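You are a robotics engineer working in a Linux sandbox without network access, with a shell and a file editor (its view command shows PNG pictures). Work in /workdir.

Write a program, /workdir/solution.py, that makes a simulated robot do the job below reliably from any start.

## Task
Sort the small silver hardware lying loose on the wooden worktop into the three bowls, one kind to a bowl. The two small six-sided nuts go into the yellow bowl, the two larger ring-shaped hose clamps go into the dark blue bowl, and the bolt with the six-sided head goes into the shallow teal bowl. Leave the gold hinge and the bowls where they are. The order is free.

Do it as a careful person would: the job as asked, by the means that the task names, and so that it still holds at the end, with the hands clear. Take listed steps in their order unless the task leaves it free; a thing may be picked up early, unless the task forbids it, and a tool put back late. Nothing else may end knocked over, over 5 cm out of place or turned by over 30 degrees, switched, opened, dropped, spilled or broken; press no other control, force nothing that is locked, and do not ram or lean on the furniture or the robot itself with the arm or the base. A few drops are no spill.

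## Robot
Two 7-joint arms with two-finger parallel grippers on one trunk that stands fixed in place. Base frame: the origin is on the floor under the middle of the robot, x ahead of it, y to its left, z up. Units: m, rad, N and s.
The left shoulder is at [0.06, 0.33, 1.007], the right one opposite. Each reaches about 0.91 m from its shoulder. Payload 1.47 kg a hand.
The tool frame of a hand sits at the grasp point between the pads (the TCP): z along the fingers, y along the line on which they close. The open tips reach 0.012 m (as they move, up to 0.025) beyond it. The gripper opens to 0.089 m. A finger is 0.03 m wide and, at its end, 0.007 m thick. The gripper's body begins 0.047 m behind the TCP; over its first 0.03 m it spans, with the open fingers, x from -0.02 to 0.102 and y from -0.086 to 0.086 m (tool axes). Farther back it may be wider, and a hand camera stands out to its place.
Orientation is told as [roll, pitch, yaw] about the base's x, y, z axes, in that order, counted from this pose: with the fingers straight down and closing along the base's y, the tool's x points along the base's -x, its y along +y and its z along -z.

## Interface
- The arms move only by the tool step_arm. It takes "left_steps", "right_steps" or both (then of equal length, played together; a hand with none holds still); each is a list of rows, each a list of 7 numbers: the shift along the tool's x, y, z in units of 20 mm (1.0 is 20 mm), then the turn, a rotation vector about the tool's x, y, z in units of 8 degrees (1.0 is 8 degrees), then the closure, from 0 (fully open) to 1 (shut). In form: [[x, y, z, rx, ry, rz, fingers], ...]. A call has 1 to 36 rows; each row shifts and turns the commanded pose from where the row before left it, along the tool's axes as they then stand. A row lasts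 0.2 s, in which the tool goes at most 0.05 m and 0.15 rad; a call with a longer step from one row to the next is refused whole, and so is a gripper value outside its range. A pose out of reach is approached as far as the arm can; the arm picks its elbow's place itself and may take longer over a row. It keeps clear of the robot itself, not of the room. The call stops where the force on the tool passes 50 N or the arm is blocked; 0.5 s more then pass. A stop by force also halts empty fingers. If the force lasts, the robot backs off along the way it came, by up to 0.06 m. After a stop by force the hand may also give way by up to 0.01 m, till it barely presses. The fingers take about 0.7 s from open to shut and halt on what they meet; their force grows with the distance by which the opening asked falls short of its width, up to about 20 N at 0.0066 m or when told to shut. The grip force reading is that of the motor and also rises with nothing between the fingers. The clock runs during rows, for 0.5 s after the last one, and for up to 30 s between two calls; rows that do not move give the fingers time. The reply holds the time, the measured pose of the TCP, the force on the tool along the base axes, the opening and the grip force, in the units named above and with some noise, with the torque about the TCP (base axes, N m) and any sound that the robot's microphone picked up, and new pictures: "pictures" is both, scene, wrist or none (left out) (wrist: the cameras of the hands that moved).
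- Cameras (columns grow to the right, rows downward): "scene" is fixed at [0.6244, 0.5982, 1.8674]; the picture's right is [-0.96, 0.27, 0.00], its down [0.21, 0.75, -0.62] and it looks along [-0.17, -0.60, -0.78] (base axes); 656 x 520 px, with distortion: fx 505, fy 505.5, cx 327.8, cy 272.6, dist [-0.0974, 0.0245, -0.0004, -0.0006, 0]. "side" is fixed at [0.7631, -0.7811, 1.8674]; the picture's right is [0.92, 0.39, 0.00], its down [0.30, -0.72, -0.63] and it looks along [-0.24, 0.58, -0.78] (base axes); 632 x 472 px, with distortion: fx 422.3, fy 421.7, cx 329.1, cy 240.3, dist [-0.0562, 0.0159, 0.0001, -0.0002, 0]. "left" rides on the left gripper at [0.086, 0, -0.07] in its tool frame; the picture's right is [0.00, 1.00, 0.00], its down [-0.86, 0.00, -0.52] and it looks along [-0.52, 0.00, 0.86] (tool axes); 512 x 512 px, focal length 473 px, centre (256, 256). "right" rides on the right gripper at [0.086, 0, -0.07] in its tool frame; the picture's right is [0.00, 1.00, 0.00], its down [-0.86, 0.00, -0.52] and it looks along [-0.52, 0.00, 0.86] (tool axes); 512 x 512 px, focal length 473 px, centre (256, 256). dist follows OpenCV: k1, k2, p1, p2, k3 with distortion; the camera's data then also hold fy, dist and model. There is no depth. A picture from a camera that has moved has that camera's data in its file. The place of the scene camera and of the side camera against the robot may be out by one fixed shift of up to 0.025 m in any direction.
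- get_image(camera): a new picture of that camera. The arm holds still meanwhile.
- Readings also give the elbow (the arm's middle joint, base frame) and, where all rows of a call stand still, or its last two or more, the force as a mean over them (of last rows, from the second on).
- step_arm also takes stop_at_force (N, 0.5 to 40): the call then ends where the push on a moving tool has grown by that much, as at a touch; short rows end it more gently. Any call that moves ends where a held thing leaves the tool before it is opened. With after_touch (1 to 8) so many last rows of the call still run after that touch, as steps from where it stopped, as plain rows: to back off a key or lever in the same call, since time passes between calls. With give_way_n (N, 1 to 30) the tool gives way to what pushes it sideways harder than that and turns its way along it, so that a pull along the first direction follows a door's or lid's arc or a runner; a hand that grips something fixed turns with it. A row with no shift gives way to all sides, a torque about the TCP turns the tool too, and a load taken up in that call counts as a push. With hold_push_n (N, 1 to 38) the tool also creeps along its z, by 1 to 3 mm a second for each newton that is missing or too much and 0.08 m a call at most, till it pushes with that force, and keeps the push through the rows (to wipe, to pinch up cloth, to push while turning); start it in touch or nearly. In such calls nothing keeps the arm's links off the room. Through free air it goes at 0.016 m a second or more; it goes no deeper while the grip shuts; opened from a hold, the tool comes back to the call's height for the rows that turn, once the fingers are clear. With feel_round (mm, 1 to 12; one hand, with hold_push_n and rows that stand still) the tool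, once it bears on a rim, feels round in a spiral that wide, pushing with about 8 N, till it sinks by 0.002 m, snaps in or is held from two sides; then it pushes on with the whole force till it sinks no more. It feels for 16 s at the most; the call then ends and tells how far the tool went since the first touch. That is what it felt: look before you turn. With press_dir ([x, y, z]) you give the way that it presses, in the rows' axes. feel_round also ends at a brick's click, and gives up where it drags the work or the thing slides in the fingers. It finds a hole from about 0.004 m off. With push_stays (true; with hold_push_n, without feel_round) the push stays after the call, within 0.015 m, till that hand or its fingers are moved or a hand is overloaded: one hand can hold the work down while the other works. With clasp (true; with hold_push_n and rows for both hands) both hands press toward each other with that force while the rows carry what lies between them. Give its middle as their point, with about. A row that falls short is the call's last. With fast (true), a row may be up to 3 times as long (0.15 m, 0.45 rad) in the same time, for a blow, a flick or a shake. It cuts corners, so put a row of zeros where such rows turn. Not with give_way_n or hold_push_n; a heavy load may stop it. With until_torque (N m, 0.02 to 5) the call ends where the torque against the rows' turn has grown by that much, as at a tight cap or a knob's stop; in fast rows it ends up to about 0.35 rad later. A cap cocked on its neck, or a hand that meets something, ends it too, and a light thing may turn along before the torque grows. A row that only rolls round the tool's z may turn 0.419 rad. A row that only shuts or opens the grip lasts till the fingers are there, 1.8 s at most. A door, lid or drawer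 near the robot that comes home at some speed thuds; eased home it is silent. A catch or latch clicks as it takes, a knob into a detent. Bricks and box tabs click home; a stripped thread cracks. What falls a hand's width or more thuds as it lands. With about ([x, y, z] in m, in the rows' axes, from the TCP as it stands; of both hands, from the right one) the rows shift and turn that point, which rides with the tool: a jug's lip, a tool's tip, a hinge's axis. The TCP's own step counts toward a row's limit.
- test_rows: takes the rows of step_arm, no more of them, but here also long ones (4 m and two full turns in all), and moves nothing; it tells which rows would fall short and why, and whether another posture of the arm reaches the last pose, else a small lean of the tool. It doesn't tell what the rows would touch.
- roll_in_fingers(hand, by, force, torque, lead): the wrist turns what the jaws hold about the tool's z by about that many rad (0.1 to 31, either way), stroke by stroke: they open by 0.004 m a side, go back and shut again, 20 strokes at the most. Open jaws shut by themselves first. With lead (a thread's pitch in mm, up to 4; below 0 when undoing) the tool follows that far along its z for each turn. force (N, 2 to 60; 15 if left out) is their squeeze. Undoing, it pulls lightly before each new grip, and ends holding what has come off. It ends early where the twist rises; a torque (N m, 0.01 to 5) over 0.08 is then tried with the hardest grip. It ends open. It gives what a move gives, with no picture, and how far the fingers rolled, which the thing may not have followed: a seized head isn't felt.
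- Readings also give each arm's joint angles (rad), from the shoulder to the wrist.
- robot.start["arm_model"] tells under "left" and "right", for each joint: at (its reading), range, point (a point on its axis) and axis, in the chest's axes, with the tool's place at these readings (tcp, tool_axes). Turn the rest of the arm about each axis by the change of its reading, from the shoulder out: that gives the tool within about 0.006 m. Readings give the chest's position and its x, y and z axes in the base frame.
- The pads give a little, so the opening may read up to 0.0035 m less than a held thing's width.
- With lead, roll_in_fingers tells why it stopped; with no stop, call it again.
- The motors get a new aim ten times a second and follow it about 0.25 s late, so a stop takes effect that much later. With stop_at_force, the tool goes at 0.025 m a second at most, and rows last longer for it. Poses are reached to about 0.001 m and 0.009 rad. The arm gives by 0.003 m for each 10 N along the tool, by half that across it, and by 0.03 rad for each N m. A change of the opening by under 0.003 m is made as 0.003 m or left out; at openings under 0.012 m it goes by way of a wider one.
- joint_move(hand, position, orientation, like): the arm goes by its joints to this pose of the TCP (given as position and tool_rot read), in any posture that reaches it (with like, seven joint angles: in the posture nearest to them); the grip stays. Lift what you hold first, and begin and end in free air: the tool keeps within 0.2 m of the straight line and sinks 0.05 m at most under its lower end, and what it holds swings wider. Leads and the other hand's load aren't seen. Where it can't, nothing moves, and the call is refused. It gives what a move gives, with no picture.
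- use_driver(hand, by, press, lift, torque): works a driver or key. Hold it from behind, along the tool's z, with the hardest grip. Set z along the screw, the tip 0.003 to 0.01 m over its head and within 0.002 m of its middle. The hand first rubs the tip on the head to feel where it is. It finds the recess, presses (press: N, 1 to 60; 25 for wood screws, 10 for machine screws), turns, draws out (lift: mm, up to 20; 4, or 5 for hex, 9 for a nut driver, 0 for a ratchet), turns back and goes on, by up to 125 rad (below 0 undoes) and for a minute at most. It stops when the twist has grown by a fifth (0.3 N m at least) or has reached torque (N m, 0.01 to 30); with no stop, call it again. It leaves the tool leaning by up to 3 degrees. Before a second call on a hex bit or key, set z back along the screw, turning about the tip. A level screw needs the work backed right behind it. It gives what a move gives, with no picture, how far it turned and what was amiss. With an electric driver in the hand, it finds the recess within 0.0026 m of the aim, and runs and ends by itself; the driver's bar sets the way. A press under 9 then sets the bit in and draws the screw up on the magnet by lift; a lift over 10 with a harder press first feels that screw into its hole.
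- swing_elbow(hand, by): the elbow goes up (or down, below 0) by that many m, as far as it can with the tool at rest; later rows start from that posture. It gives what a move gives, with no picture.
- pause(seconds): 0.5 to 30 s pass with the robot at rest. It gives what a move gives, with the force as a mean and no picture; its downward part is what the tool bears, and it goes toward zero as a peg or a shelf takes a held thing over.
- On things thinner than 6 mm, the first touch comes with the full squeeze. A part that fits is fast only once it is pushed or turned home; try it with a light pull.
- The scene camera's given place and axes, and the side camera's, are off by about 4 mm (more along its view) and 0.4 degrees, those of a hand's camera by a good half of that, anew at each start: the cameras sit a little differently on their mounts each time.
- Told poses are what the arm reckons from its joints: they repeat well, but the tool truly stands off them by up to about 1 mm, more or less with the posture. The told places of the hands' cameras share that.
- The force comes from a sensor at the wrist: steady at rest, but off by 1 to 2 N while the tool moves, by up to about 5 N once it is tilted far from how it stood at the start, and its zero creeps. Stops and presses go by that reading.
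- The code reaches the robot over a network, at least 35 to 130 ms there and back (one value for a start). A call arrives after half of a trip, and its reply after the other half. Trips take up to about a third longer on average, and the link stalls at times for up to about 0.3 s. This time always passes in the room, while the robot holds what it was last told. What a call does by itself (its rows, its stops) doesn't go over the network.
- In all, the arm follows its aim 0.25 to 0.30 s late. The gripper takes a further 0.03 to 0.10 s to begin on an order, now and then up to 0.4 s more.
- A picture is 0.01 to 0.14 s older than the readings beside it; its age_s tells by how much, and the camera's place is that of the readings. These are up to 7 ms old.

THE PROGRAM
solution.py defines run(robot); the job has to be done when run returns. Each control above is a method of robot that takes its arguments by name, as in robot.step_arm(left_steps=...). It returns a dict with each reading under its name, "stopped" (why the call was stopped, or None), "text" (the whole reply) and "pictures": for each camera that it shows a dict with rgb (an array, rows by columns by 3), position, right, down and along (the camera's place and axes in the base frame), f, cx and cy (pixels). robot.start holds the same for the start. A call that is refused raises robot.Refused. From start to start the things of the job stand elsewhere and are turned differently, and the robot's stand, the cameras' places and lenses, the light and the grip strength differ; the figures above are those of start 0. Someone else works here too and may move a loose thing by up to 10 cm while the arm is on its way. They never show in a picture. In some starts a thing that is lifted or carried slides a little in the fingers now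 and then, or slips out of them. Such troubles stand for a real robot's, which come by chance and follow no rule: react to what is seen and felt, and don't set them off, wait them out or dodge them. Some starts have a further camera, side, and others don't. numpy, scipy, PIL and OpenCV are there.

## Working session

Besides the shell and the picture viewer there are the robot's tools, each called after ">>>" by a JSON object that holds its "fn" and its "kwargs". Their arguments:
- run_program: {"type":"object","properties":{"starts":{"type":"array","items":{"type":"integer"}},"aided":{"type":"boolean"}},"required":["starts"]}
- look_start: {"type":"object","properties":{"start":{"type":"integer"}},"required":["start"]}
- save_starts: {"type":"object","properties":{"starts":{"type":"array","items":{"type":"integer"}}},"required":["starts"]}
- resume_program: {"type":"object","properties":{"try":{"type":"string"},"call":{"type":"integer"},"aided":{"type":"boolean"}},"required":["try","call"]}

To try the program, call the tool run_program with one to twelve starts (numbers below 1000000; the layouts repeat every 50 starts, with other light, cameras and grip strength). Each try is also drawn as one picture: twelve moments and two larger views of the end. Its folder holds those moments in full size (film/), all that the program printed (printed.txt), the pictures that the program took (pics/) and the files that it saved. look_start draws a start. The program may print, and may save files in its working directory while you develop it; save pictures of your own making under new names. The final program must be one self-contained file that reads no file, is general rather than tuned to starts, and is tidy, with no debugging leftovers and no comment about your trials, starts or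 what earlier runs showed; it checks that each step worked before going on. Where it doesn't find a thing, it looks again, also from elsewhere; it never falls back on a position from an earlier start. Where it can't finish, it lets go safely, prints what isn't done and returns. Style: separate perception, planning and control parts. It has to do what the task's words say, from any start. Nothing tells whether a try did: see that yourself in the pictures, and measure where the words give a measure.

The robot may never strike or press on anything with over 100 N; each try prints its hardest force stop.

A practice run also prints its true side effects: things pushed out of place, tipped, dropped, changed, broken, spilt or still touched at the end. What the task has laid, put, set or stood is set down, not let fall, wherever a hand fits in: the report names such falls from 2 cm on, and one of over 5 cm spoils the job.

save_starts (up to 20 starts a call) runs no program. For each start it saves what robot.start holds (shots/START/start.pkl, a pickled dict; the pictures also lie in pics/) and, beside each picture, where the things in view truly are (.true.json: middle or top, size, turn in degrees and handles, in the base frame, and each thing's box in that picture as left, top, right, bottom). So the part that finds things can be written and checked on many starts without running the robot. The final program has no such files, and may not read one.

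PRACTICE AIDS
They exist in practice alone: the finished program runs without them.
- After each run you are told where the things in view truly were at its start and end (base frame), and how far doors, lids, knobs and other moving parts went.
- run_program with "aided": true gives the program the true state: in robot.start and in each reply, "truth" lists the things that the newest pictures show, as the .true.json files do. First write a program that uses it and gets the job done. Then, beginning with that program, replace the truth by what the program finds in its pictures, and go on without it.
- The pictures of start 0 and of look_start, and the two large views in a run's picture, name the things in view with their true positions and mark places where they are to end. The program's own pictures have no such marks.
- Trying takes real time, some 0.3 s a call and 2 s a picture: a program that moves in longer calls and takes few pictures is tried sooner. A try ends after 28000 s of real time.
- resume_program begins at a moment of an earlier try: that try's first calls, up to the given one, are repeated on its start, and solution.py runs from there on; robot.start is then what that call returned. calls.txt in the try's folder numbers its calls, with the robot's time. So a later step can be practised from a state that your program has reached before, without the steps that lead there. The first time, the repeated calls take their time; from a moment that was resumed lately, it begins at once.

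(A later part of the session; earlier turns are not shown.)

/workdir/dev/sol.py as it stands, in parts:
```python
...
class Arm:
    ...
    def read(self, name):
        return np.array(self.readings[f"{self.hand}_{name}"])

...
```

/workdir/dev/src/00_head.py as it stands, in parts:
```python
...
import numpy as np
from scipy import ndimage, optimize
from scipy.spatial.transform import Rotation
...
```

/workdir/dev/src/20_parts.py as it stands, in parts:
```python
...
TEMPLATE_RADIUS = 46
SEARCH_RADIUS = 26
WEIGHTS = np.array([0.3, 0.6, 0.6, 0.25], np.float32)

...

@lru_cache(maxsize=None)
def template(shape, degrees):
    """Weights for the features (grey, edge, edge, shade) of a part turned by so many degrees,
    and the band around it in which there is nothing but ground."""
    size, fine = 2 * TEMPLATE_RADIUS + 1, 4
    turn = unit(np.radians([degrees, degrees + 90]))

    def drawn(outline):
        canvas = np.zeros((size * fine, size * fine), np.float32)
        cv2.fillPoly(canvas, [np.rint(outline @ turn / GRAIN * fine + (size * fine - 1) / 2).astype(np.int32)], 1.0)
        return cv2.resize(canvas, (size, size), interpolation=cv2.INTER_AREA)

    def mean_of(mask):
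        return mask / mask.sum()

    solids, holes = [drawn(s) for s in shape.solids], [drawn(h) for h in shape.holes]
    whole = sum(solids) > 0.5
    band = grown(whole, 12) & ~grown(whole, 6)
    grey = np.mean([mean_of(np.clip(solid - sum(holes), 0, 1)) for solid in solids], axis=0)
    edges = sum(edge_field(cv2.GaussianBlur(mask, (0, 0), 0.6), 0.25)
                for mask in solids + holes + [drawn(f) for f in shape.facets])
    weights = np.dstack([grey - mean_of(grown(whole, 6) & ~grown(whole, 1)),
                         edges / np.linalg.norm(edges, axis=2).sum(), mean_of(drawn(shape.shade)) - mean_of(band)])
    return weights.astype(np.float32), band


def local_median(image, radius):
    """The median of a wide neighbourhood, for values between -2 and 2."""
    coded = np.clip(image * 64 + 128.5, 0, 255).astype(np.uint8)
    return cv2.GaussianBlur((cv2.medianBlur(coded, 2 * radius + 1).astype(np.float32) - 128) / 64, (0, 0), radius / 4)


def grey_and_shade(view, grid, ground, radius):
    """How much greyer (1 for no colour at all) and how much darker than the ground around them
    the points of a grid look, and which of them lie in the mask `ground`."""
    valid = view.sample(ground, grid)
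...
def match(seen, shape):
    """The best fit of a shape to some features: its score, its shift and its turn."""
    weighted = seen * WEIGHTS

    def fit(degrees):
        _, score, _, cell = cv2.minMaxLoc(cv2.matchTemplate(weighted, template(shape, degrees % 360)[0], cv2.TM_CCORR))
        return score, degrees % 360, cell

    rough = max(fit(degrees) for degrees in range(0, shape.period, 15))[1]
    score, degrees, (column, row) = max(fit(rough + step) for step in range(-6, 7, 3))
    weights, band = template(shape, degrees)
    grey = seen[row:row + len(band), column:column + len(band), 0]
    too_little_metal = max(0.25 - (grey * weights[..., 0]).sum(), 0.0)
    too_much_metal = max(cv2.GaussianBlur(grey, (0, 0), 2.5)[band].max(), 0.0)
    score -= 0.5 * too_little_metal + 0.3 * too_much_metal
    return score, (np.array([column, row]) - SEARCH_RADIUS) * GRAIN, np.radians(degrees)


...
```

```bash
cd /workdir/dev; cat src/40_plan.py src/50_control.py
```

```text
# =====================================================================================
# Planning
# =====================================================================================

@dataclass
class Visit:
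    """A place where the hand comes down: it looks from `hover` and opens or shuts at `pose`."""
    pose: Pose
    hover: Pose
    opening: float
    width: float
    cost: float
    spot: np.ndarray

    def resembles(self, other):
        return np.linalg.norm(self.hover.at - other.hover.at) < 0.015 and abs(self.hover.spin - other.hover.spin) < 0.3


def fingertips(opening):
    corners = box_corners(finger_boxes(opening)[0])
    return np.vstack([corners, corners * [1, -1, 1]])


def depth_below(axes, points):
    """How far the lowest of some points of the tool frame lies below the TCP."""
    return -(points @ axes[2]).min()


def pinch_point(axes, width, height):
    """The middle of as much of the pads as a part of that height covers, in the tool frame."""
    x, back = np.meshgrid(np.linspace(-PAD_HALF_WIDTH, PAD_HALF_WIDTH, 31), np.linspace(0.0, 0.03, 31))
    pad = np.column_stack([x.ravel(), np.zeros(x.size), tip_reach(width) - back.ravel()])
    heights = pad @ axes[2]
    return pad[heights < heights.min() + height - TIP_GAP].mean(axis=0)


def cheapest(options, evaluate):
    """The best result over (cost, ...) options, where evaluating can only add to the cost."""
    best = None
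    for option in sorted(options, key=lambda option: option[0]):
        if best and option[0] >= best.cost:
            break
        result = evaluate(*option)
        if result and (not best or result.cost < best.cost):
            best = result
    return best


class Planner:
    """Plans for one arm among the things of the world, leaving out the part that it is to take."""

    def __init__(self, shoulder, world, target=None):
        self.shoulder, self.world = shoulder, world
        self.parts = np.vstack([np.zeros((0, 3))] + [part.points() for part in world.parts if part is not target])
        self.solid = np.vstack([self.parts] + [wall_points(colour, centre, world.table, inset)
                                               for colour, centre in world.bowls.items() for inset in (0, BOWL_THICKNESS)])

    # ---- reach and room

    def azimuth(self, point):
        return bearing(point[:2] - self.shoulder[:2])

    def wrist(self, pose):
        back, axis = pose.point([0.0, 0.0, -WRIST_BACK]), pose.axes[:, 2]
        inward = self.shoulder - back
        return back + WRIST_ASIDE * direction(inward - (inward @ axis) * axis)

    def reaches(self, pose):
        return 0.3 < np.linalg.norm(self.wrist(pose) - self.shoulder) < UPPER_ARM + FOREARM - 0.01

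    def within_reach(self, pose):
        """The pose, leaning outward as much more as the arm needs; None if that does not help."""
        outward = unit(self.azimuth(pose.at))
        leaning = (Pose(pose.at, pose.lean + extra * outward, pose.spin) for extra in np.arange(0.0, 1.2, 0.02))
        return next((p for p in leaning if self.reaches(p) and np.linalg.norm(p.lean) < MOST_LEAN), None)

    def links(self, pose):
        """The axes of the wrist and of the forearm, with the elbow up."""
        wrist = self.wrist(pose)
        span = np.linalg.norm(wrist - self.shoulder)
        line = (wrist - self.shoulder) / span
        along = (span ** 2 + UPPER_ARM ** 2 - FOREARM ** 2) / (2 * span)
        rise = np.sqrt(max(UPPER_ARM ** 2 - along ** 2, 0.0)) * direction(UP - line[2] * line)
        chain = [pose.point([0, 0, -0.19]), pose.point([0, 0, -WRIST_BACK]), wrist, self.shoulder + along * line + 0.8 * rise]
        return list(zip(chain, chain[1:]))

    def room(self, points, poses, opening):
        """The least distance between some points and the hand and arm at these poses."""
        boxes = np.vstack([BODY_BOXES, finger_boxes(opening)])
        least = 0.05
        for pose in poses:
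            local = pose.local(points[np.linalg.norm(points - pose.at, axis=1) < 0.22])
            local[:, 1] = np.abs(local[:, 1])
            outside = np.maximum(np.maximum(boxes[:, None, 0] - local, local - boxes[:, None, 1]), 0.0)
            least = np.linalg.norm(outside, axis=2).min(initial=least)
            for a, b in self.links(pose):
                high = points[points[:, 2] > min(a[2], b[2]) - LINK_RADIUS - least]
                least = (off_segment(high, a, b) - LINK_RADIUS).min(initial=least)
        return least

    def risk(self, poses, opening):
        """A cost for passing close to things. Bowls and parts must not be touched; the map of
        the clutter errs on the large side, so entering it is only a last resort."""
        solid = self.room(self.solid, poses, opening)
        if solid < 0.003:
            return np.inf
        clutter = self.room(self.world.clutter, poses, opening)
        return 50 * max(0.015 - solid, 0.0) + 30 * max(0.02 - clutter, 0.0) + 3 * (clutter < 0.003)

    def blindness(self, pose, point):
        """A cost for things that stand close to the camera's line of sight to a point."""
        things = np.vstack([self.solid, self.world.clutter])
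        things = things[things[:, 2] > point[2] + 0.02]
        return 20 * (0.03 - off_segment(things, pose.point(CAMERA_AT), point).min(initial=0.03))

    # ---- places

    def visit(self, cost, pose, opening, width, spot):
        """Complete a pose at the worktop with a way down to it, or None where there is none."""
        if not self.reaches(pose):
            return None
        body = np.vstack([box_corners(box) for box in BODY_BOXES])
        hover = self.within_reach(pose.shifted(0.035 * UP - 0.05 * pose.axes[:, 2]))
        if not hover or pose.at[2] - depth_below(pose.axes, body) < spot[2] + 0.012:
            return None
        cost += self.risk([pose], opening)
        if np.isfinite(cost):
            cost += 0.5 * self.risk(pose.toward(hover, 0.02, 0.2), opening) + self.blindness(hover, spot)
        return Visit(pose, hover, opening, width, cost, spot) if np.isfinite(cost) else None

    def grasp(self, part, failed_spins, spin_now=None):
        """The best way to take a part, or None. It favours the present spin and shuns failed ones."""
        azimuth = self.azimuth(part.at)
        if apart(part.at, self.shoulder) > MOST_REACH:
            return None

        def options():
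            for grip, flip, skew in product(part.shape.grips, (0, np.pi), (0, 0.2, -0.2, 0.35, -0.35)):
                turn = wrap(part.yaw + np.radians(grip.degrees - 90) + flip + skew - azimuth)
                if abs(turn) < MOST_TURN:
                    spin = azimuth + turn
                    cost = grip.cost + 2 * abs(skew) + 0.1 * abs(turn)
                    cost += 0.0 if spin_now is None else 0.4 * min(abs(spin - spin_now), 0.5)
                    cost += sum(0.6 * (abs(spin - failed) < 0.25) for failed in failed_spins)
                    for pitch, roll, slide, play in product(np.arange(-6, 15) * 0.075, (0, 0.15, -0.15),
                                                            (0, 0.008, -0.008), (0.018, 0.010)):
                        extra = abs(pitch) + 3 * abs(roll) + 50 * abs(slide) + 50 * (0.018 - play)
                        yield cost + extra, grip, spin, pitch, roll, slide, play

        def evaluate(cost, grip, spin, pitch, roll, slide, play):
            lean = pitch * unit(spin) + roll * unit(spin + np.pi / 2)
            axes = tool_axes(lean, spin)
            at = part.at[:2] + grip.x * unit(part.yaw) + slide * unit(spin)
            at = at - (axes @ pinch_point(axes, grip.width, part.shape.height))[:2]
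            z = part.at[2] + TIP_GAP + depth_below(axes, fingertips(grip.width))
            return self.visit(cost, Pose([*at, z], lean, spin), grip.width + play, grip.width, part.at)

        return cheapest(options(), evaluate)

    def release(self, spots, part, grasp):
        """The best way to set a gripped part down on one of some (cost, spot)s, or None."""
        load = grasp.pose.local(part.points())
        lowest = np.vstack([load, fingertips(grasp.width)])

        def options():
            for pitch in np.arange(14) * 0.075:
                tilt = np.arccos(np.clip(tool_axes([pitch, 0.0], 0.0)[2] @ grasp.pose.axes[2], -1, 1))
                for (cost, spot), turn in product(spots, (0, 0.4, -0.4, 0.9, -0.9)):
                    if apart(spot, self.shoulder) < MOST_REACH:
                        spin = self.azimuth(spot) + turn
                        yield cost + 0.3 * pitch + 0.7 * tilt + 0.3 * abs(turn), spot, pitch * unit(spin), spin

        def evaluate(cost, spot, lean, spin):
            axes = tool_axes(lean, spin)
            pose = Pose([*(spot - axes @ load.mean(axis=0))[:2], spot[2] + depth_below(axes, lowest)], lean, spin)
            gap = apart(pose.point(load)[:, None], self.parts[apart(self.parts, spot) < 0.06]).min(initial=0.02)
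            if gap < 0.005:
                return None
            return self.visit(cost + 50 * (0.02 - gap), pose, grasp.width + RELEASE_PLAY, grasp.width, spot)

        return cheapest(options(), evaluate)

    def spots_in(self, colour, leave_room):
        """Spots on a bowl's floor with their costs: its middle, or beside it to leave room."""
        floor, best = WALL[colour][0][0] - 0.032, 0.033 if leave_room else 0.0
        rings = [(r, polygon(r, 12 if r else 1)) for r in np.arange(0.0, floor + 0.001, 0.011)]
        spots = [(20 * abs(r - best), np.append(self.world.bowls[colour] + offset, self.world.level(colour)))
                 for r, ring in rings for offset in ring]
        return [(cost, spot) for cost, spot in spots if apart(self.parts, spot).min(initial=1.0) > 0.02]

    def spots_on_worktop(self, near, within):
        """Free spots on the worktop with their costs, best no farther than `within` from a point."""
        spots = level_grid(np.arange(self.world.front + 0.06, 0.85, 0.03), np.arange(-0.6, 0.61, 0.03),
                           self.world.table).reshape(-1, 3)
        for colour, centre in self.world.bowls.items():
            spots = spots[apart(spots, centre) > WALL[colour][-1][0]]
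        things = np.vstack([self.solid, self.world.clutter])
        free = [(apart(things, spot).min(), spot) for spot in spots if apart(spot, near) < within + 0.2]
        return [(4 * max(apart(spot, near) - within, 0.0) + 20 * max(0.08 - room, 0.0), spot)
                for room, spot in free if room > 0.04]

    def viewpoint(self, point, distance):
        """A pose from which the camera looks at a point, as steeply as the arm can; or None."""
        azimuth = self.azimuth(point)
        for pitch in np.arange(0.5, MOST_LEAN, 0.05):
            axes = tool_axes(pitch * unit(azimuth), azimuth)
            pose = Pose(point - axes @ (CAMERA_AT + distance * CAMERA_AXES[2]), pitch * unit(azimuth), azimuth)
            if self.reaches(pose) and self.risk([pose], FULL_OPENING) < 0.3:
                return pose
        return None

    # ---- routes

    def route(self, start, goal, opening):
        """Poses up from the start, across as low as is clear, and down to the goal."""
        def over(height):
            corners = [start] + [p.shifted(max(height - p.at[2], 0.0) * UP) for p in (start, goal)] + [goal]
            poses = [p for a, b in zip(corners, corners[1:]) for p in a.toward(b, 0.025, 0.12)]
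            return [self.within_reach(pose) or pose for pose in poses[:-1]] + [goal]

        def room(poses):
            return min(self.room(things, poses, opening) for things in (self.solid, self.world.clutter))

        enough = min(room([start, goal]), 0.025) - 0.002
        routes = [over(self.world.table + height) for height in (TRAVEL_HEIGHT, 0.17, 0.22, 0.3)]
        return max(routes, key=lambda poses: min(room(poses), enough))


def survey_poses(row, column):
    """Where both hands hold their cameras for one pair of pictures of the worktop."""
    x, z, pitch = row
    axes = tool_axes([pitch, 0.0], 0.0)
    return {hand: Pose(np.array([x, y, z]) - axes @ CAMERA_AT, [pitch, 0.0], 0.0) for hand, y in zip(HANDS, column)}


def rest_pose(shoulder):
    """High over the front of the worktop, out of the other arm's way."""
    at = np.array([0.42, np.sign(shoulder[1]) * 0.5, 1.27])
    azimuth = bearing(at - shoulder)
    return Pose(at, 0.3 * unit(azimuth), azimuth)


# =====================================================================================
# Control
# =====================================================================================

class Mishap(Exception):
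    """A step did not work out."""


class Arm:
    """One arm with its gripper and camera. `readings` is shared by both arms."""

    def __init__(self, robot, readings, hand):
        self.robot, self.readings, self.hand = robot, readings, hand
        self.shoulder = np.add(readings["chest position"], readings["arm_model"][hand]["point"][0])
        self.camera_offset = np.zeros(3)
        self.closure = 0.0

    def read(self, name):
        return np.array(self.readings[f"{self.hand}_{name}"])

    def pose(self):
        """The measured pose, with its spin counted through the turns that the last joint has made."""
        axes = Rotation.from_euler("xyz", self.read("tool_rot")).as_matrix() @ np.diag([-1.0, 1.0, -1.0])
        pose = Pose.from_axes(self.read("position"), axes)
        wound = bearing(pose.at - self.shoulder) + np.sign(self.shoulder[1]) * self.read("joint angles")[6]
        return Pose(pose.at, pose.lean, wound + wrap(pose.spin - wound))

    def holds(self):
        return self.closure == 1.0 and self.read("width") > 0.005

    def check_load(self):
        if not self.holds():
            raise Mishap(f"the part slipped out of the {self.hand} hand")

    def rows(self, poses, step):
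        rows, last = [], self.pose()
        for goal in poses:
            for pose in last.toward(goal, step, 0.14):
                turn = Rotation.from_matrix(last.axes.T @ pose.axes).as_rotvec()
                rows.append([*map(float, last.local(pose.at) / 0.02), *map(float, turn / np.radians(8)), self.closure])
                last = pose
        return rows

    def call(self, control, **arguments):
        try:
            reply = getattr(self.robot, control)(**arguments)
        except self.robot.Refused as refusal:
            raise Mishap(f"{control} was refused ({refusal})") from refusal
        self.readings.update(reply)
        return reply

    def play(self, steps, **options):
        """Send rows ({hand: rows}) in as many calls as they need; returns why they stopped, or None."""
        for first in range(0, len(steps[self.hand]), 36):
            reply = self.call("step_arm", **{f"{hand}_steps": rows[first:first + 36] for hand, rows in steps.items()},
                              **options)
            if reply["stopped"]:
                return reply["stopped"]
        return None

    def move(self, poses, step=0.04):
        stopped = self.play({self.hand: self.rows(poses, step)})
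        if stopped or np.linalg.norm(self.pose().at - poses[-1].at) > 0.012:
            raise Mishap(f"the {self.hand} arm did not get there ({stopped or 'it fell short'})")

    def creep(self, pose, step=0.005):
        """Go slowly to a pose, but stop at a touch; tells whether it stopped."""
        return bool(self.play({self.hand: self.rows([pose], step)}, stop_at_force=TOUCH_FORCE))

    def touch_down(self, pose):
        """Go gently to a pose and on straight down until the hand touches. Returns how far above
        the pose that was, or None without a touch."""
        if self.creep(pose.shifted(0.005 * UP)) or self.creep(pose.shifted(-0.01 * UP), 0.0012):
            return self.pose().at[2] - pose.at[2]
        return None

    def untwist(self):
        """Bring the joints back to the plain elbow-up posture where the upper arm has wound round."""
        if abs(self.read("joint angles")[2]) > 1.4:
            first = -np.sign(self.shoulder[1]) * bearing(self.pose().at - self.shoulder)
            with suppress(Mishap):
                self.call("joint_move", hand=self.hand, position=self.read("position").tolist(),
                          orientation=self.read("tool_rot").tolist(), like=[float(first), -0.4, 0, 1.6, 0, 1.6, 0])

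    def aim_fingers(self, opening):
        """Set the opening that the fingers take with the next move."""
        self.closure = float(np.clip(1.0 - opening / FULL_OPENING, 0.0, 1.0))

    def set_fingers(self, opening):
        self.aim_fingers(opening)
        self.play({self.hand: [[0.0] * 6 + [self.closure]] * 2})

    def picture(self):
        return self.call("get_image", camera=self.hand)["pictures"][self.hand]

    def look(self):
        return View(self.picture(), self.camera_offset, float(self.read("width")), self.holds())


def move_together(arms, poses):
    """Move both arms at once, each in a straight line to its pose ({hand: pose})."""
    steps = {arm.hand: arm.rows([poses[arm.hand]], 0.04) for arm in arms}
    length = max(map(len, steps.values()))
    for arm in arms:
        steps[arm.hand] += [[0.0] * 6 + [arm.closure]] * (length - len(steps[arm.hand]))
    stopped = arms[0].play(steps)
    if stopped:
        raise Mishap(f"the arms did not get there ({stopped})")
```

```bash
cd /workdir/dev; cat src/60_task.py wrap.py build.sh common.py
```

```text
# =====================================================================================
# Task
# =====================================================================================

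class Job:
    def __init__(self, robot):
        readings = dict(robot.start)
        self.arms = [Arm(robot, readings, hand) for hand in HANDS]
        self.world = None
        self.busy = None        # the arm that is away from its rest
        self.failures = []      # (place, spin) of the grasps that came to nothing

    def sort(self):
        """Survey, sort what was found and check the bowls; again, from elsewhere, while any is missing."""
        for turn in range(ROUNDS):
            with retrying():
                self.survey(*SURVEYS[turn % len(SURVEYS)])
                for _ in range(MOVES):
                    move = self.choose()
                    if not move:
                        break
                    with retrying():
                        self.bring(*move)
                self.check_bowls()
                if not self.missing():
                    return

    def missing(self):
        done = {kind: self.world.sorted_count(kind) if self.world else 0 for kind in COUNT}
        return {kind: count - done[kind] for kind, count in COUNT.items() if done[kind] < count}

    # ---- looking

    def survey(self, rows, columns):
        """Picture the whole worktop with both hands and build the world anew."""
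        self.take_turn(None)
        for arm in self.arms:
            arm.aim_fingers(FULL_OPENING)
        rests = {arm.hand: rest_pose(arm.shoulder) for arm in self.arms}
        move_together(self.arms, rests)
        pictures = {arm: [] for arm in self.arms}
        for index, row in enumerate(rows):
            for column in columns[::-1 if index % 2 else 1]:
                move_together(self.arms, survey_poses(row, column))
                for arm in self.arms:
                    pictures[arm].append(arm.picture())
        move_together(self.arms, rests)
        views = []
        for arm in self.arms:
            arm.untwist()
            opening = float(arm.read("width"))
            arm.camera_offset = camera_offset(pictures[arm], opening)
            views += [View(picture, arm.camera_offset, opening) for picture in pictures[arm]]
        self.world = World.from_survey(views)
        if not self.world:
            raise Mishap("no bowl is in sight")

    def look_at(self, arm, point, distance):
        """Look at a place from above; returns the parts seen, or None if there is no such view."""
        pose = self.planner(arm).viewpoint(np.append(point[:2], self.world.table), distance)
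        if not pose:
            return None
        if not arm.holds():
            arm.aim_fingers(FULL_OPENING)
        self.travel(arm, pose)
        return self.world.update(arm.look())

    def check_bowls(self):
        """Count what lies in each bowl by a new look into it."""
        for colour in self.world.bowls:
            arm = min(self.arms, key=lambda arm: apart(arm.shoulder, self.world.bowls[colour]) - 0.15 * (arm is self.busy))
            self.take_turn(arm)
            self.world.parts = [part for part in self.world.parts if part.bowl != colour]
            self.look_at(arm, self.world.bowls[colour], 0.3)

    # ---- moving

    def planner(self, arm, target=None):
        return Planner(arm.shoulder, self.world, target)

    def travel(self, arm, goal):
        opening = max(float(arm.read("width")), (1.0 - arm.closure) * FULL_OPENING)
        arm.move(self.planner(arm).route(arm.pose(), goal, opening))

    def take_turn(self, arm):
        """Only one arm works at a time; the other waits at its rest."""
        if self.busy not in (None, arm):
            self.travel(self.busy, rest_pose(self.busy.shoulder))
            self.busy.untwist()
        self.busy = arm

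    # ---- choosing

    def failed_spins(self, part):
        return [spin for place, spin in self.failures if apart(place, part.at) < SAME_PLACE]

    def grasp_plan(self, arm, part, spin_now=None):
        return self.planner(arm, part).grasp(part, self.failed_spins(part), spin_now)

    def release_plan(self, arm, part, grasp, bowl):
        """How to set a part down in a bowl or, without one, where the other arm can take it."""
        planner = self.planner(arm, part)
        if bowl:
            spots = planner.spots_in(bowl, leave_room=COUNT[part.shape.kind] > 1)
        else:
            spots = planner.spots_on_worktop(next(other for other in self.arms if other is not arm).shoulder, 0.6)
        return planner.release(spots, part, grasp)

    def choose(self):
        """The easiest next move: an arm, a part, its grasp and its bowl (None to pass it on)."""
        moves = []
        for part, arm in product(self.world.strays(), self.arms):
            goal, failed = GOAL[part.shape.kind], len(self.failed_spins(part))
            grasp = goal in self.world.bowls and failed < TRIES and self.grasp_plan(arm, part)
            for bowl in (goal, None) if grasp else ():
                release = self.release_plan(arm, part, grasp, bowl)
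                if release:
                    cost = grasp.cost + release.cost + (0 if bowl else 2.5) + 0.5 * apart(part.at, arm.shoulder)
                    moves.append((cost + failed + 0.3 * (arm is not self.busy), arm, part, grasp, bowl))
                    break
        return min(moves, key=lambda move: move[0])[1:] if moves else None

    # ---- one part

    def bring(self, arm, part, grasp, bowl):
        """Take one part to its bowl. After a mishap, the hand is emptied and looks around."""
        self.take_turn(arm)
        try:
            part, grasp = self.line_up(arm, part, grasp)
            self.pick(arm, part, grasp)
            self.put(arm, part, grasp, bowl)
        except Mishap:
            self.failures.append((part.at, grasp.pose.spin))
            if arm.holds():
                self.put_back(arm, part, grasp)
            self.look_at(arm, arm.pose().at, 0.36)
            raise

    def sight(self, arm, part):
        """Look for a part again, near where it was; None if it is not in the picture."""
        found = [new for new in self.world.update(arm.look())
                 if new.shape.kind == part.shape.kind and new.bowl != GOAL[part.shape.kind]]
        return min(found, key=lambda new: apart(new.at, part.at), default=None)

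    def line_up(self, arm, part, grasp):
        """Come down toward a part until the camera confirms the grasp from close by."""
        kind, been_close = part.shape.kind, False
        for _ in range(5):
            arm.aim_fingers(grasp.opening)
            self.travel(arm, grasp.hover)
            self.world.parts = [other for other in self.world.parts if apart(other.at, part.at) > SAME_PLACE]
            part = self.sight(arm, part)
            if not part:
                raise Mishap(f"the {kind} is not where it was")
            former, grasp = grasp, self.grasp_plan(arm, part, grasp.pose.spin)
            if not grasp:
                raise Mishap(f"the {kind} cannot be taken with the {arm.hand} hand")
            if grasp.resembles(former):
                arm.aim_fingers(grasp.opening)
                arm.move([grasp.hover])
                if been_close:
                    return part, grasp
                been_close = True
                arm.creep(grasp.pose.shifted(0.4 * (grasp.hover.at - grasp.pose.at)))
                again = self.sight(arm, part)
                if again and apart(again.at, part.at) < 0.005:
                    return part, grasp
                arm.move([grasp.hover], 0.02)
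        raise Mishap(f"the {kind} could not be pinned down")

    def pick(self, arm, part, grasp):
        """Feel for the surface beside the part, grip just above it, check the grip and lift."""
        kind = part.shape.kind
        gap = grasp.pose.at[2] - part.at[2] - depth_below(grasp.pose.axes, fingertips(grasp.opening))
        touch = arm.touch_down(grasp.pose.shifted(-gap * UP))
        if touch is None or touch > 0.006:
            arm.move([grasp.hover], 0.02)
            raise Mishap(f"the fingers did not come down beside the {kind}")
        arm.move([grasp.pose.shifted(touch * UP)])
        arm.set_fingers(0.0)
        if not arm.holds() or abs(arm.read("width") - grasp.width) > 0.01:
            arm.set_fingers(grasp.opening)
            arm.move([grasp.hover], 0.02)
            raise Mishap(f"the fingers missed the {kind}")
        self.world.parts = [other for other in self.world.parts if apart(other.at, part.at) > SAME_PLACE]
        arm.move([grasp.hover], 0.015)

    def put(self, arm, part, grasp, bowl):
        """Carry the part over its place, check that place, and set it down there."""
        kind = part.shape.kind
        for _ in range(5):
            release = self.release_plan(arm, part, grasp, bowl)
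            if not release:
                break
            self.travel(arm, release.hover)
            arm.check_load()
            view = arm.look()
            self.world.update(view)
            if self.world.shows(view, bowl, release.spot):
                revised = self.release_plan(arm, part, grasp, bowl)
                if not revised or not revised.resembles(release):
                    continue
                if self.set_down(arm, revised, bowl):
                    arm.set_fingers(0.06)
                    if all(apart(new.at, revised.spot) > 0.03 for new in self.world.update(arm.look())):
                        self.world.parts.append(Part(part.shape, revised.spot, part.yaw, LEAST_SCORE, bowl))
                    return
            self.look_at(arm, release.spot, 0.36)
        raise Mishap(f"there is no good place for the {kind}")

    def set_down(self, arm, release, bowl):
        """Lower the load until it touches and, if that is the right surface, let go. Tells whether it did."""
        arm.move([release.hover])
        touch = arm.touch_down(release.pose)
        arrived = arm.holds() and touch is not None and touch < 0.025 and self.world.shows(arm.look(), bowl, release.spot)
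        if arrived:
            arm.move([arm.pose().shifted(0.001 * UP)])
            arm.set_fingers(arm.read("width") + RELEASE_PLAY)
        arm.move([release.hover], 0.015)
        if not arrived:
            arm.check_load()
        return arrived

    def put_back(self, arm, part, grasp):
        """Set the load down on the worktop: on a free spot near by, or else where it came from."""
        planner = self.planner(arm)
        release = planner.release(planner.spots_on_worktop(arm.pose().at, 0.1), part, grasp) or grasp
        self.travel(arm, release.hover)
        arm.touch_down(release.pose)
        arm.set_fingers(arm.read("width") + RELEASE_PLAY)
        arm.move([release.hover], 0.015)


@contextmanager
def retrying():
    """Report a mishap and go on."""
    try:
        yield
    except Mishap as mishap:
        print(f"Mishap: {mishap}.")


def run(robot):
    job = Job(robot)
    job.sort()
    with retrying():
        job.take_turn(None)
    missing = job.missing()
    for kind, count in missing.items():
        print(f"Not done: {count} of {COUNT[kind]} {kind}(s) not seen in the {GOAL[kind]} bowl.")
    if not missing:
        print("Done: all parts lie in their bowls.")


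# ---------------- development wrapper ----------------
import pickle as _pk, time as _tm, traceback as _tb, sys as _sys
_LOG=[]; _TXT=[]
def _say(*a):
    _TXT.append(' '.join(str(x) for x in a))
_print=print
def print(*a):
    _say('PRINT',*a); _print(*a)
def _parts(tr):
    return [(t['name'].split()[-1],[round(v,3) for v in t['centre']],t.get('yaw'),t.get('tilt')) for t in tr or [] if t['name'][0] in 'hdw']
class _Proxy:
    def __init__(s,r): s.r=r; s.start=r.start; s.Refused=r.Refused; s.n=0; s.tr=[]; s.last=dict(r.start)
    def __getattr__(s,name):
        f=getattr(s.r,name)
        def g(**kw):
            s.n+=1
            o=f(**kw); s.last.update(o)
            fr=_sys._getframe(1); st=[]
            while fr: st.append(fr.f_code.co_name); fr=fr.f_back
            st='/'.join(x for x in st[::-1] if x not in ('run','_run','sort','<module>','play','g','main','bring','call','__exit__','_run','_call_with_frames_removed','_run_module_as_main','_run_code','look','picture','move'))[-46:]
            hs=[h for h in HANDS if h+'_steps' in kw or kw.get('camera')==h or kw.get('hand')==h]
            if name=='get_image':
                h=kw['camera']
                _LOG.append(dict(n=s.n,tag=st,cam=h,pic=o['pictures'][h],truth=o.get('truth'),state={k:v for k,v in s.last.items() if k.startswith(('left_','right_'))}))
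                tr=_parts(o.get('truth')); ch=[t for t in tr if t not in s.tr]; s.tr=tr
                if 'survey' not in st or ch: _say(s.n,st,'PIC',ch)
            elif len(hs)==1 or o.get('stopped'):
                h=hs[0]; L=s.last
                _say(s.n,o.get('time_s'),st,h[0],len(kw.get(h+'_steps',[])),'p',L[h+'_position'],'w',L[h+'_width'],'F',L[h+'_force'],'q',np.round(L[h+'_joint angles'],1).tolist(),'ez',L[h+'_elbow'][2],(o.get('stopped') or '').replace('the force on the tool changed by as much as was asked; the commanded pose now lies on the row\'s line, as far along as the tool got','TOUCH'))
            return o
        return g
def _show(ps): return [(p.shape.kind+str(SHAPES.index(p.shape)),np.round(p.at[:2],4).tolist(),round(np.degrees(p.yaw)),round(float(p.score),2),p.bowl) for p in ps]
def _hook(cls,name,after):
    f=getattr(cls,name)
    def g(self,*a,**k):
        t=_tm.process_time(); o=f(self,*a,**k); after(self,a,o,round(_tm.process_time()-t,1)); return o
    setattr(cls,name,g)
def _vis(v): return v and dict(at=np.round(v.pose.at,4).tolist(),lean=np.round(v.pose.lean,2).tolist(),spin=round(float(v.pose.spin),2),op=round(float(v.opening),3),cost=round(float(v.cost),2))
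_hook(World,'update',lambda s,a,o,t:_say('   SEEN',t,_show(o),{c:np.round(b,3).tolist() for c,b in s.bowls.items()}))
_hook(Job,'survey',lambda s,a,o,t:s.world and _say('   SURVEY',t,round(s.world.table,4),round(s.world.front,3),{c:np.round(b,3).tolist() for c,b in s.world.bowls.items()},_show(s.world.parts),[np.round(x.camera_offset,4).tolist() for x in s.arms]))
_hook(Job,'choose',lambda s,a,o,t:_say('   CHOOSE',t,o and (o[0].hand,_show([o[1]]),o[3])))
_hook(Job,'line_up',lambda s,a,o,t:_say('   GRASP',t,_vis(o[1])))
_hook(Job,'release_plan',lambda s,a,o,t:_sys._getframe(2).f_code.co_name!='choose' and _say('   RELEASE',t,_vis(o)))
_hook(Job,'survey',lambda s,a,o,t:_LOG.append(dict(n=-1,tag='survey world',world=s.world and dict(table=s.world.table,front=s.world.front,bowls=dict(s.world.bowls),clutter=s.world.clutter),offsets={x.hand:x.camera_offset for x in s.arms})))
_hook(World,'shows',lambda s,a,o,t:o or _say('   NOT SHOWN',a[1]))
_hook(Arm,'touch_down',lambda s,a,o,t:_say('   TOUCH',o if o is None else round(float(o),4)))
_run=run
def run(robot):
    try: _run(_Proxy(robot))
    except Exception:
        _say(_tb.format_exc()); _print(_tb.format_exc()[-600:])
    open('log.txt','w').write('\n'.join(_TXT)+'\n')
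    _pk.dump(_LOG,open('log.pkl','wb'))
#!/bin/bash
# build.sh [dev]  -> solution.py (optionally with the logging wrapper appended)
cd /workdir/dev; cat src/*.py > sol.py
if [ -n "$1" ]; then cat sol.py $1 > ../solution.py; fi
import pickle, json, glob, os, numpy as np, cv2
def load(s): return pickle.load(open(f'/workdir/shots/{s}/start.pkl','rb'))
def truth(s):
    T={}
    for f in glob.glob(f'/workdir/shots/{s}/pics/*.true.json'):
        for t in json.load(open(f))['things']:
            T[(t['name'],tuple(t['centre']))]=t
    return list(T.values())
def sheet(ims,cols,name,scale=1.0):
    h=max(i.shape[0] for i in ims); w=max(i.shape[1] for i in ims)
    rows=(len(ims)+cols-1)//cols
    S=np.zeros((rows*h,cols*w,3),np.uint8)
    for k,i in enumerate(ims):
        S[k//cols*h:k//cols*h+i.shape[0],k%cols*w:k%cols*w+i.shape[1]]=i
    if scale!=1: S=cv2.resize(S,None,fx=scale,fy=scale,interpolation=cv2.INTER_AREA if scale<1 else cv2.INTER_CUBIC)
    cv2.imwrite(name,S[...,::-1])
def proj(pic,P):
    d=np.asarray(P,float)-pic['position']; z=d@pic['along']
    return np.stack([pic['cx']+pic['f']*(d@pic['right'])/z,pic['cy']+pic['f']*(d@pic['down'])/z],-1)
def rectify(pic,o,a,b,ra,rb,res):
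    A,B=np.meshgrid(np.arange(*ra,res),np.arange(*rb,res))
    uv=proj(pic,np.array(o)+A[...,None]*np.array(a)+B[...,None]*np.array(b)).astype(np.float32)
    return cv2.remap(pic['rgb'],uv[...,0],uv[...,1],cv2.INTER_CUBIC)
def ex(s):
    return pickle.load(open(glob.glob(f'/workdir/runs/00[45]_start{s}/log.pkl')[0],'rb'))
```

```bash
cd /workdir/dev; python - <<'E'
import re
p='src/20_parts.py'; s=open(p).read()
s=s.replace('''SEARCH_RADIUS = 26
''','''SEARCH_RADIUS = 25
PATCH = 2 * (TEMPLATE_RADIUS + SEARCH_RADIUS + 1)
''')
s=s.replace('''    return weights.astype(np.float32), band

''','''    return weights.astype(np.float32), band


def spectrum(image):
    return fft.rfft2(np.moveaxis(image, -1, 0), (PATCH, PATCH))


@lru_cache(maxsize=400)
def template_spectrum(shape, degrees):
    return np.conj(spectrum(template(shape, degrees)[0] * WEIGHTS))

''')
s=s.replace('''    weighted = seen * WEIGHTS

    def fit(degrees):
        _, score, _, cell = cv2.minMaxLoc(cv2.matchTemplate(weighted, template(shape, degrees % 360)[0], cv2.TM_CCORR))
        return score, degrees % 360, cell
''','''    waves, shifts = spectrum(seen), 2 * SEARCH_RADIUS + 1

    def fit(degrees):
        scores = fft.irfft2((waves * template_spectrum(shape, degrees % shape.period)).sum(axis=0))
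        _, score, _, cell = cv2.minMaxLoc(scores[:shifts, :shifts])
        return score, degrees % shape.period, cell
''')
s=s.replace('''@lru_cache(maxsize=None)
def template(''','''@lru_cache(maxsize=400)
def template(''')
open(p,'w').write(s)
p='src/00_head.py'; s=open(p).read()
s=s.replace('from scipy import ndimage, optimize','from scipy import fft, ndimage, optimize')
open(p,'w').write(s)
E
./build.sh wrap.py; cat t8.py; time python t8.py 006_start0 2>&1 | head -50
```

```text
from common import *
from sol import *
import cProfile,pstats,sys
L=pickle.load(open(f'/workdir/runs/{sys.argv[1]}/log.pkl','rb')); S=[e for e in L if 'survey' in e['tag'] and e['n']>0][:18]
def go():
    off={h:camera_offset([e['pic'] for e in S if e['cam']==h],.0888) for h in HANDS}
    W=World.from_survey([View(e['pic'],off[e['cam']],.0888) for e in S]); print([(p.shape.kind,round(p.score,2),p.bowl) for p in W.parts])
cProfile.run('go()','/tmp/p'); pstats.Stats('/tmp/p').sort_stats('cumtime').print_stats(24)
[('nut', np.float32(0.83), None), ('nut', np.float32(0.77), None), ('clamp', np.float32(0.65), None), ('bolt', np.float32(0.64), None), ('clamp', np.float32(0.62), None)]
Sat Dec 26 17:52:41 2026    /tmp/p

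         657667 function calls (657578 primitive calls) in 12.366 seconds

   Ordered by: cumulative time
   List reduced from 445 to 24 due to restriction <24>

   ncalls  tottime  percall  cumtime  percall filename:lineno(function)
        1    0.000    0.000   12.368   12.368 {built-in method builtins.exec}
        1    0.000    0.000   12.367   12.367 <string>:1(<module>)
        1    0.001    0.001   12.367   12.367 /workdir/dev/t8.py:5(go)
        1    0.001    0.001   10.754   10.754 /workdir/dev/sol.py:642(from_survey)
       18    0.006    0.000    7.470    0.415 /workdir/dev/sol.py:691(parts_in)
      111    0.014    0.000    5.315    0.048 /workdir/dev/sol.py:601(identify)
     1789    0.019    0.000    4.056    0.002 {built-in method builtins.max}
      333    0.053    0.000    4.037    0.012 /workdir/dev/sol.py:582(match)
     7437    0.583    0.000    3.654    0.000 /workdir/dev/sol.py:586(fit)
     6105    0.014    0.000    2.091    0.000 /workdir/dev/sol.py:591(<genexpr>)
     1019    0.025    0.000    1.952    0.002 {built-in method builtins.sum}
      146    0.239    0.002    1.709    0.012 /workdir/dev/sol.py:543(grey_and_shade)
    16452    1.600    0.000    1.600    0.000 {method 'reduce' of 'numpy.ufunc' objects}
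     1998    0.005    0.000    1.581    0.001 /workdir/dev/sol.py:592(<genexpr>)
        1    0.017    0.017    1.562    1.562 /workdir/dev/sol.py:413(find_clutter)
        2    0.002    0.001    1.452    0.726 /workdir/dev/sol.py:259(camera_offset)
       72    0.027    0.000    1.291    0.018 /workdir/dev/sol.py:614(blobs)
        4    0.000    0.000    1.281    0.320 /workdir/dev/sol.py:274(contrast)
      252    0.045    0.000    1.277    0.005 /workdir/dev/sol.py:532(template_spectrum)


real	0m13.251s
user	0m12.904s
sys	0m0.572s
```

>>> {"fn": "run_program", "kwargs": {"starts": [0,1,2,3], "aided": true}}

```text
start 0: the program ran to its end; ended at 317 s after 169 calls; force stops 0; side effects: none; picture: runs/007_start0/film.png
truly, at the start (base frame, m): hex nut middle [0.495, 0.334, 0.945], turned -128.0 degrees; dog bowl middle [0.479, 0.041, 0.975], turned 158.0 degrees; hex nut middle [0.544, -0.592, 0.945], turned 82.0 degrees; hose clamp middle [0.556, 0.256, 0.946], turned -18.0 degrees; dog bowl middle [0.53, -0.202, 0.975], turned -90.0 degrees; hose clamp middle [0.558, -0.505, 0.946], turned 87.0 degrees; hex bolt middle [0.652, -0.347, 0.949], turned 129.0 degrees; water pan middle [0.76, -0.092, 0.968], turned -90.0 degrees
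truly, at the end (base frame, m): hex nut middle [0.448, 0.05, 0.949], turned -163.0 degrees; dog bowl middle [0.479, 0.041, 0.975], turned 159.0 degrees; hex nut middle [0.503, 0.065, 0.949], turned 132.0 degrees; hose clamp middle [0.508, -0.182, 0.95], turned -48.0 degrees; dog bowl middle [0.53, -0.202, 0.975], turned -90.0 degrees; hose clamp middle [0.56, -0.194, 0.95], turned 104.0 degrees; hex bolt middle [0.751, -0.097, 0.953], turned -162.0 degrees; water pan middle [0.76, -0.092, 0.968], turned -90.0 degrees
Done: all parts lie in their bowls.

start 1: the program ran to its end; ended at 329 s after 166 calls; force stops 0; side effects: none; picture: runs/007_start1/film.png
truly, at the start (base frame, m): hex nut middle [0.625, 0.264, 0.945], turned 41.0 degrees; dog bowl middle [0.53, 0.108, 0.975], turned 0.0 degrees; hex nut middle [0.562, -0.505, 0.945], turned -100.0 degrees; hose clamp middle [0.673, 0.168, 0.946], turned -135.0 degrees; dog bowl middle [0.501, -0.137, 0.975], turned -8.0 degrees; hose clamp middle [0.759, -0.359, 0.946], turned -28.0 degrees; hex bolt middle [0.575, -0.31, 0.949], turned 66.0 degrees; water pan middle [0.76, -0.002, 0.968], turned -90.0 degrees
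truly, at the end (base frame, m): hex nut middle [0.501, 0.117, 0.949], turned 4.0 degrees; dog bowl middle [0.53, 0.108, 0.975], turned 0.0 degrees; hex nut middle [0.557, 0.131, 0.949], turned -47.0 degrees; hose clamp middle [0.491, -0.166, 0.95], turned 79.0 degrees; dog bowl middle [0.501, -0.137, 0.975], turned -8.0 degrees; hose clamp middle [0.526, -0.11, 0.95], turned 48.0 degrees; hex bolt middle [0.77, 0.003, 0.953], turned 24.0 degrees; water pan middle [0.76, -0.002, 0.968], turned -90.0 degrees
Mishap: the nut is not where it was.
Mishap: the left arm did not get there (stopped in row 6 (left hand): the held thing left the tool; the commanded pose is now the measured one).
Done: all parts lie in their bowls.

start 2: the program ran to its end; ended at 297 s after 150 calls; force stops 0; side effects: none; picture: runs/007_start2/film.png
truly, at the start (base frame, m): hex nut middle [0.533, 0.189, 0.945], turned -168.0 degrees; dog bowl middle [0.53, 0.042, 0.975], turned 0.0 degrees; hex nut middle [0.601, -0.524, 0.945], turned 108.0 degrees; hose clamp middle [0.649, 0.362, 0.946], turned 36.0 degrees; dog bowl middle [0.487, -0.207, 0.975], turned 60.0 degrees; hose clamp middle [0.69, -0.307, 0.946], turned -108.0 degrees; hex bolt middle [0.766, -0.481, 0.949], turned 150.0 degrees; water pan middle [0.76, -0.068, 0.968], turned -90.0 degrees
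truly, at the end (base frame, m): hex nut middle [0.507, 0.016, 0.949], turned 129.0 degrees; dog bowl middle [0.53, 0.042, 0.975], turned 0.0 degrees; hex nut middle [0.555, 0.063, 0.949], turned -172.0 degrees; hose clamp middle [0.474, -0.25, 0.95], turned -106.0 degrees; dog bowl middle [0.487, -0.207, 0.975], turned 60.0 degrees; hose clamp middle [0.516, -0.199, 0.95], turned -163.0 degrees; hex bolt middle [0.757, -0.069, 0.953], turned -160.0 degrees; water pan middle [0.76, -0.068, 0.968], turned -90.0 degrees
Done: all parts lie in their bowls.

start 3: the program ran to its end; ended at 324 s after 166 calls; force stops 0; side effects: none; picture: runs/007_start3/film.png
truly, at the start (base frame, m): hex nut middle [0.649, 0.337, 0.945], turned -18.0 degrees; dog bowl middle [0.472, 0.113, 0.975], turned 168.0 degrees; hex nut middle [0.514, -0.356, 0.945], turned -109.0 degrees; hose clamp middle [0.762, 0.331, 0.946], turned -39.0 degrees; dog bowl middle [0.482, -0.175, 0.975], turned 91.0 degrees; hose clamp middle [0.745, -0.483, 0.946], turned 26.0 degrees; hex bolt middle [0.675, -0.194, 0.949], turned -13.0 degrees; water pan middle [0.76, -0.03, 0.968], turned -90.0 degrees
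truly, at the end (base frame, m): hex nut middle [0.507, 0.104, 0.949], turned -57.0 degrees; dog bowl middle [0.472, 0.113, 0.975], turned 168.0 degrees; hex nut middle [0.45, 0.091, 0.949], turned -43.0 degrees; hose clamp middle [0.471, -0.207, 0.95], turned -125.0 degrees; dog bowl middle [0.482, -0.175, 0.975], turned 91.0 degrees; hose clamp middle [0.505, -0.15, 0.95], turned 45.0 degrees; hex bolt middle [0.779, -0.031, 0.949], turned 152.0 degrees; water pan middle [0.76, -0.03, 0.968], turned -90.0 degrees; line spool middle [0.71, -0.59, 0.951], turned -90.0 degrees
Mishap: the right arm did not get there (it fell short).
Mishap: the right arm did not get there (stopped in row 1 (right hand): the held thing left the tool; the commanded pose is now the measured one).
Mishap: the left arm did not get there (stopped in row 5 (left hand): the held thing left the tool; the commanded pose is now the measured one).
Done: all parts lie in their bowls.
```

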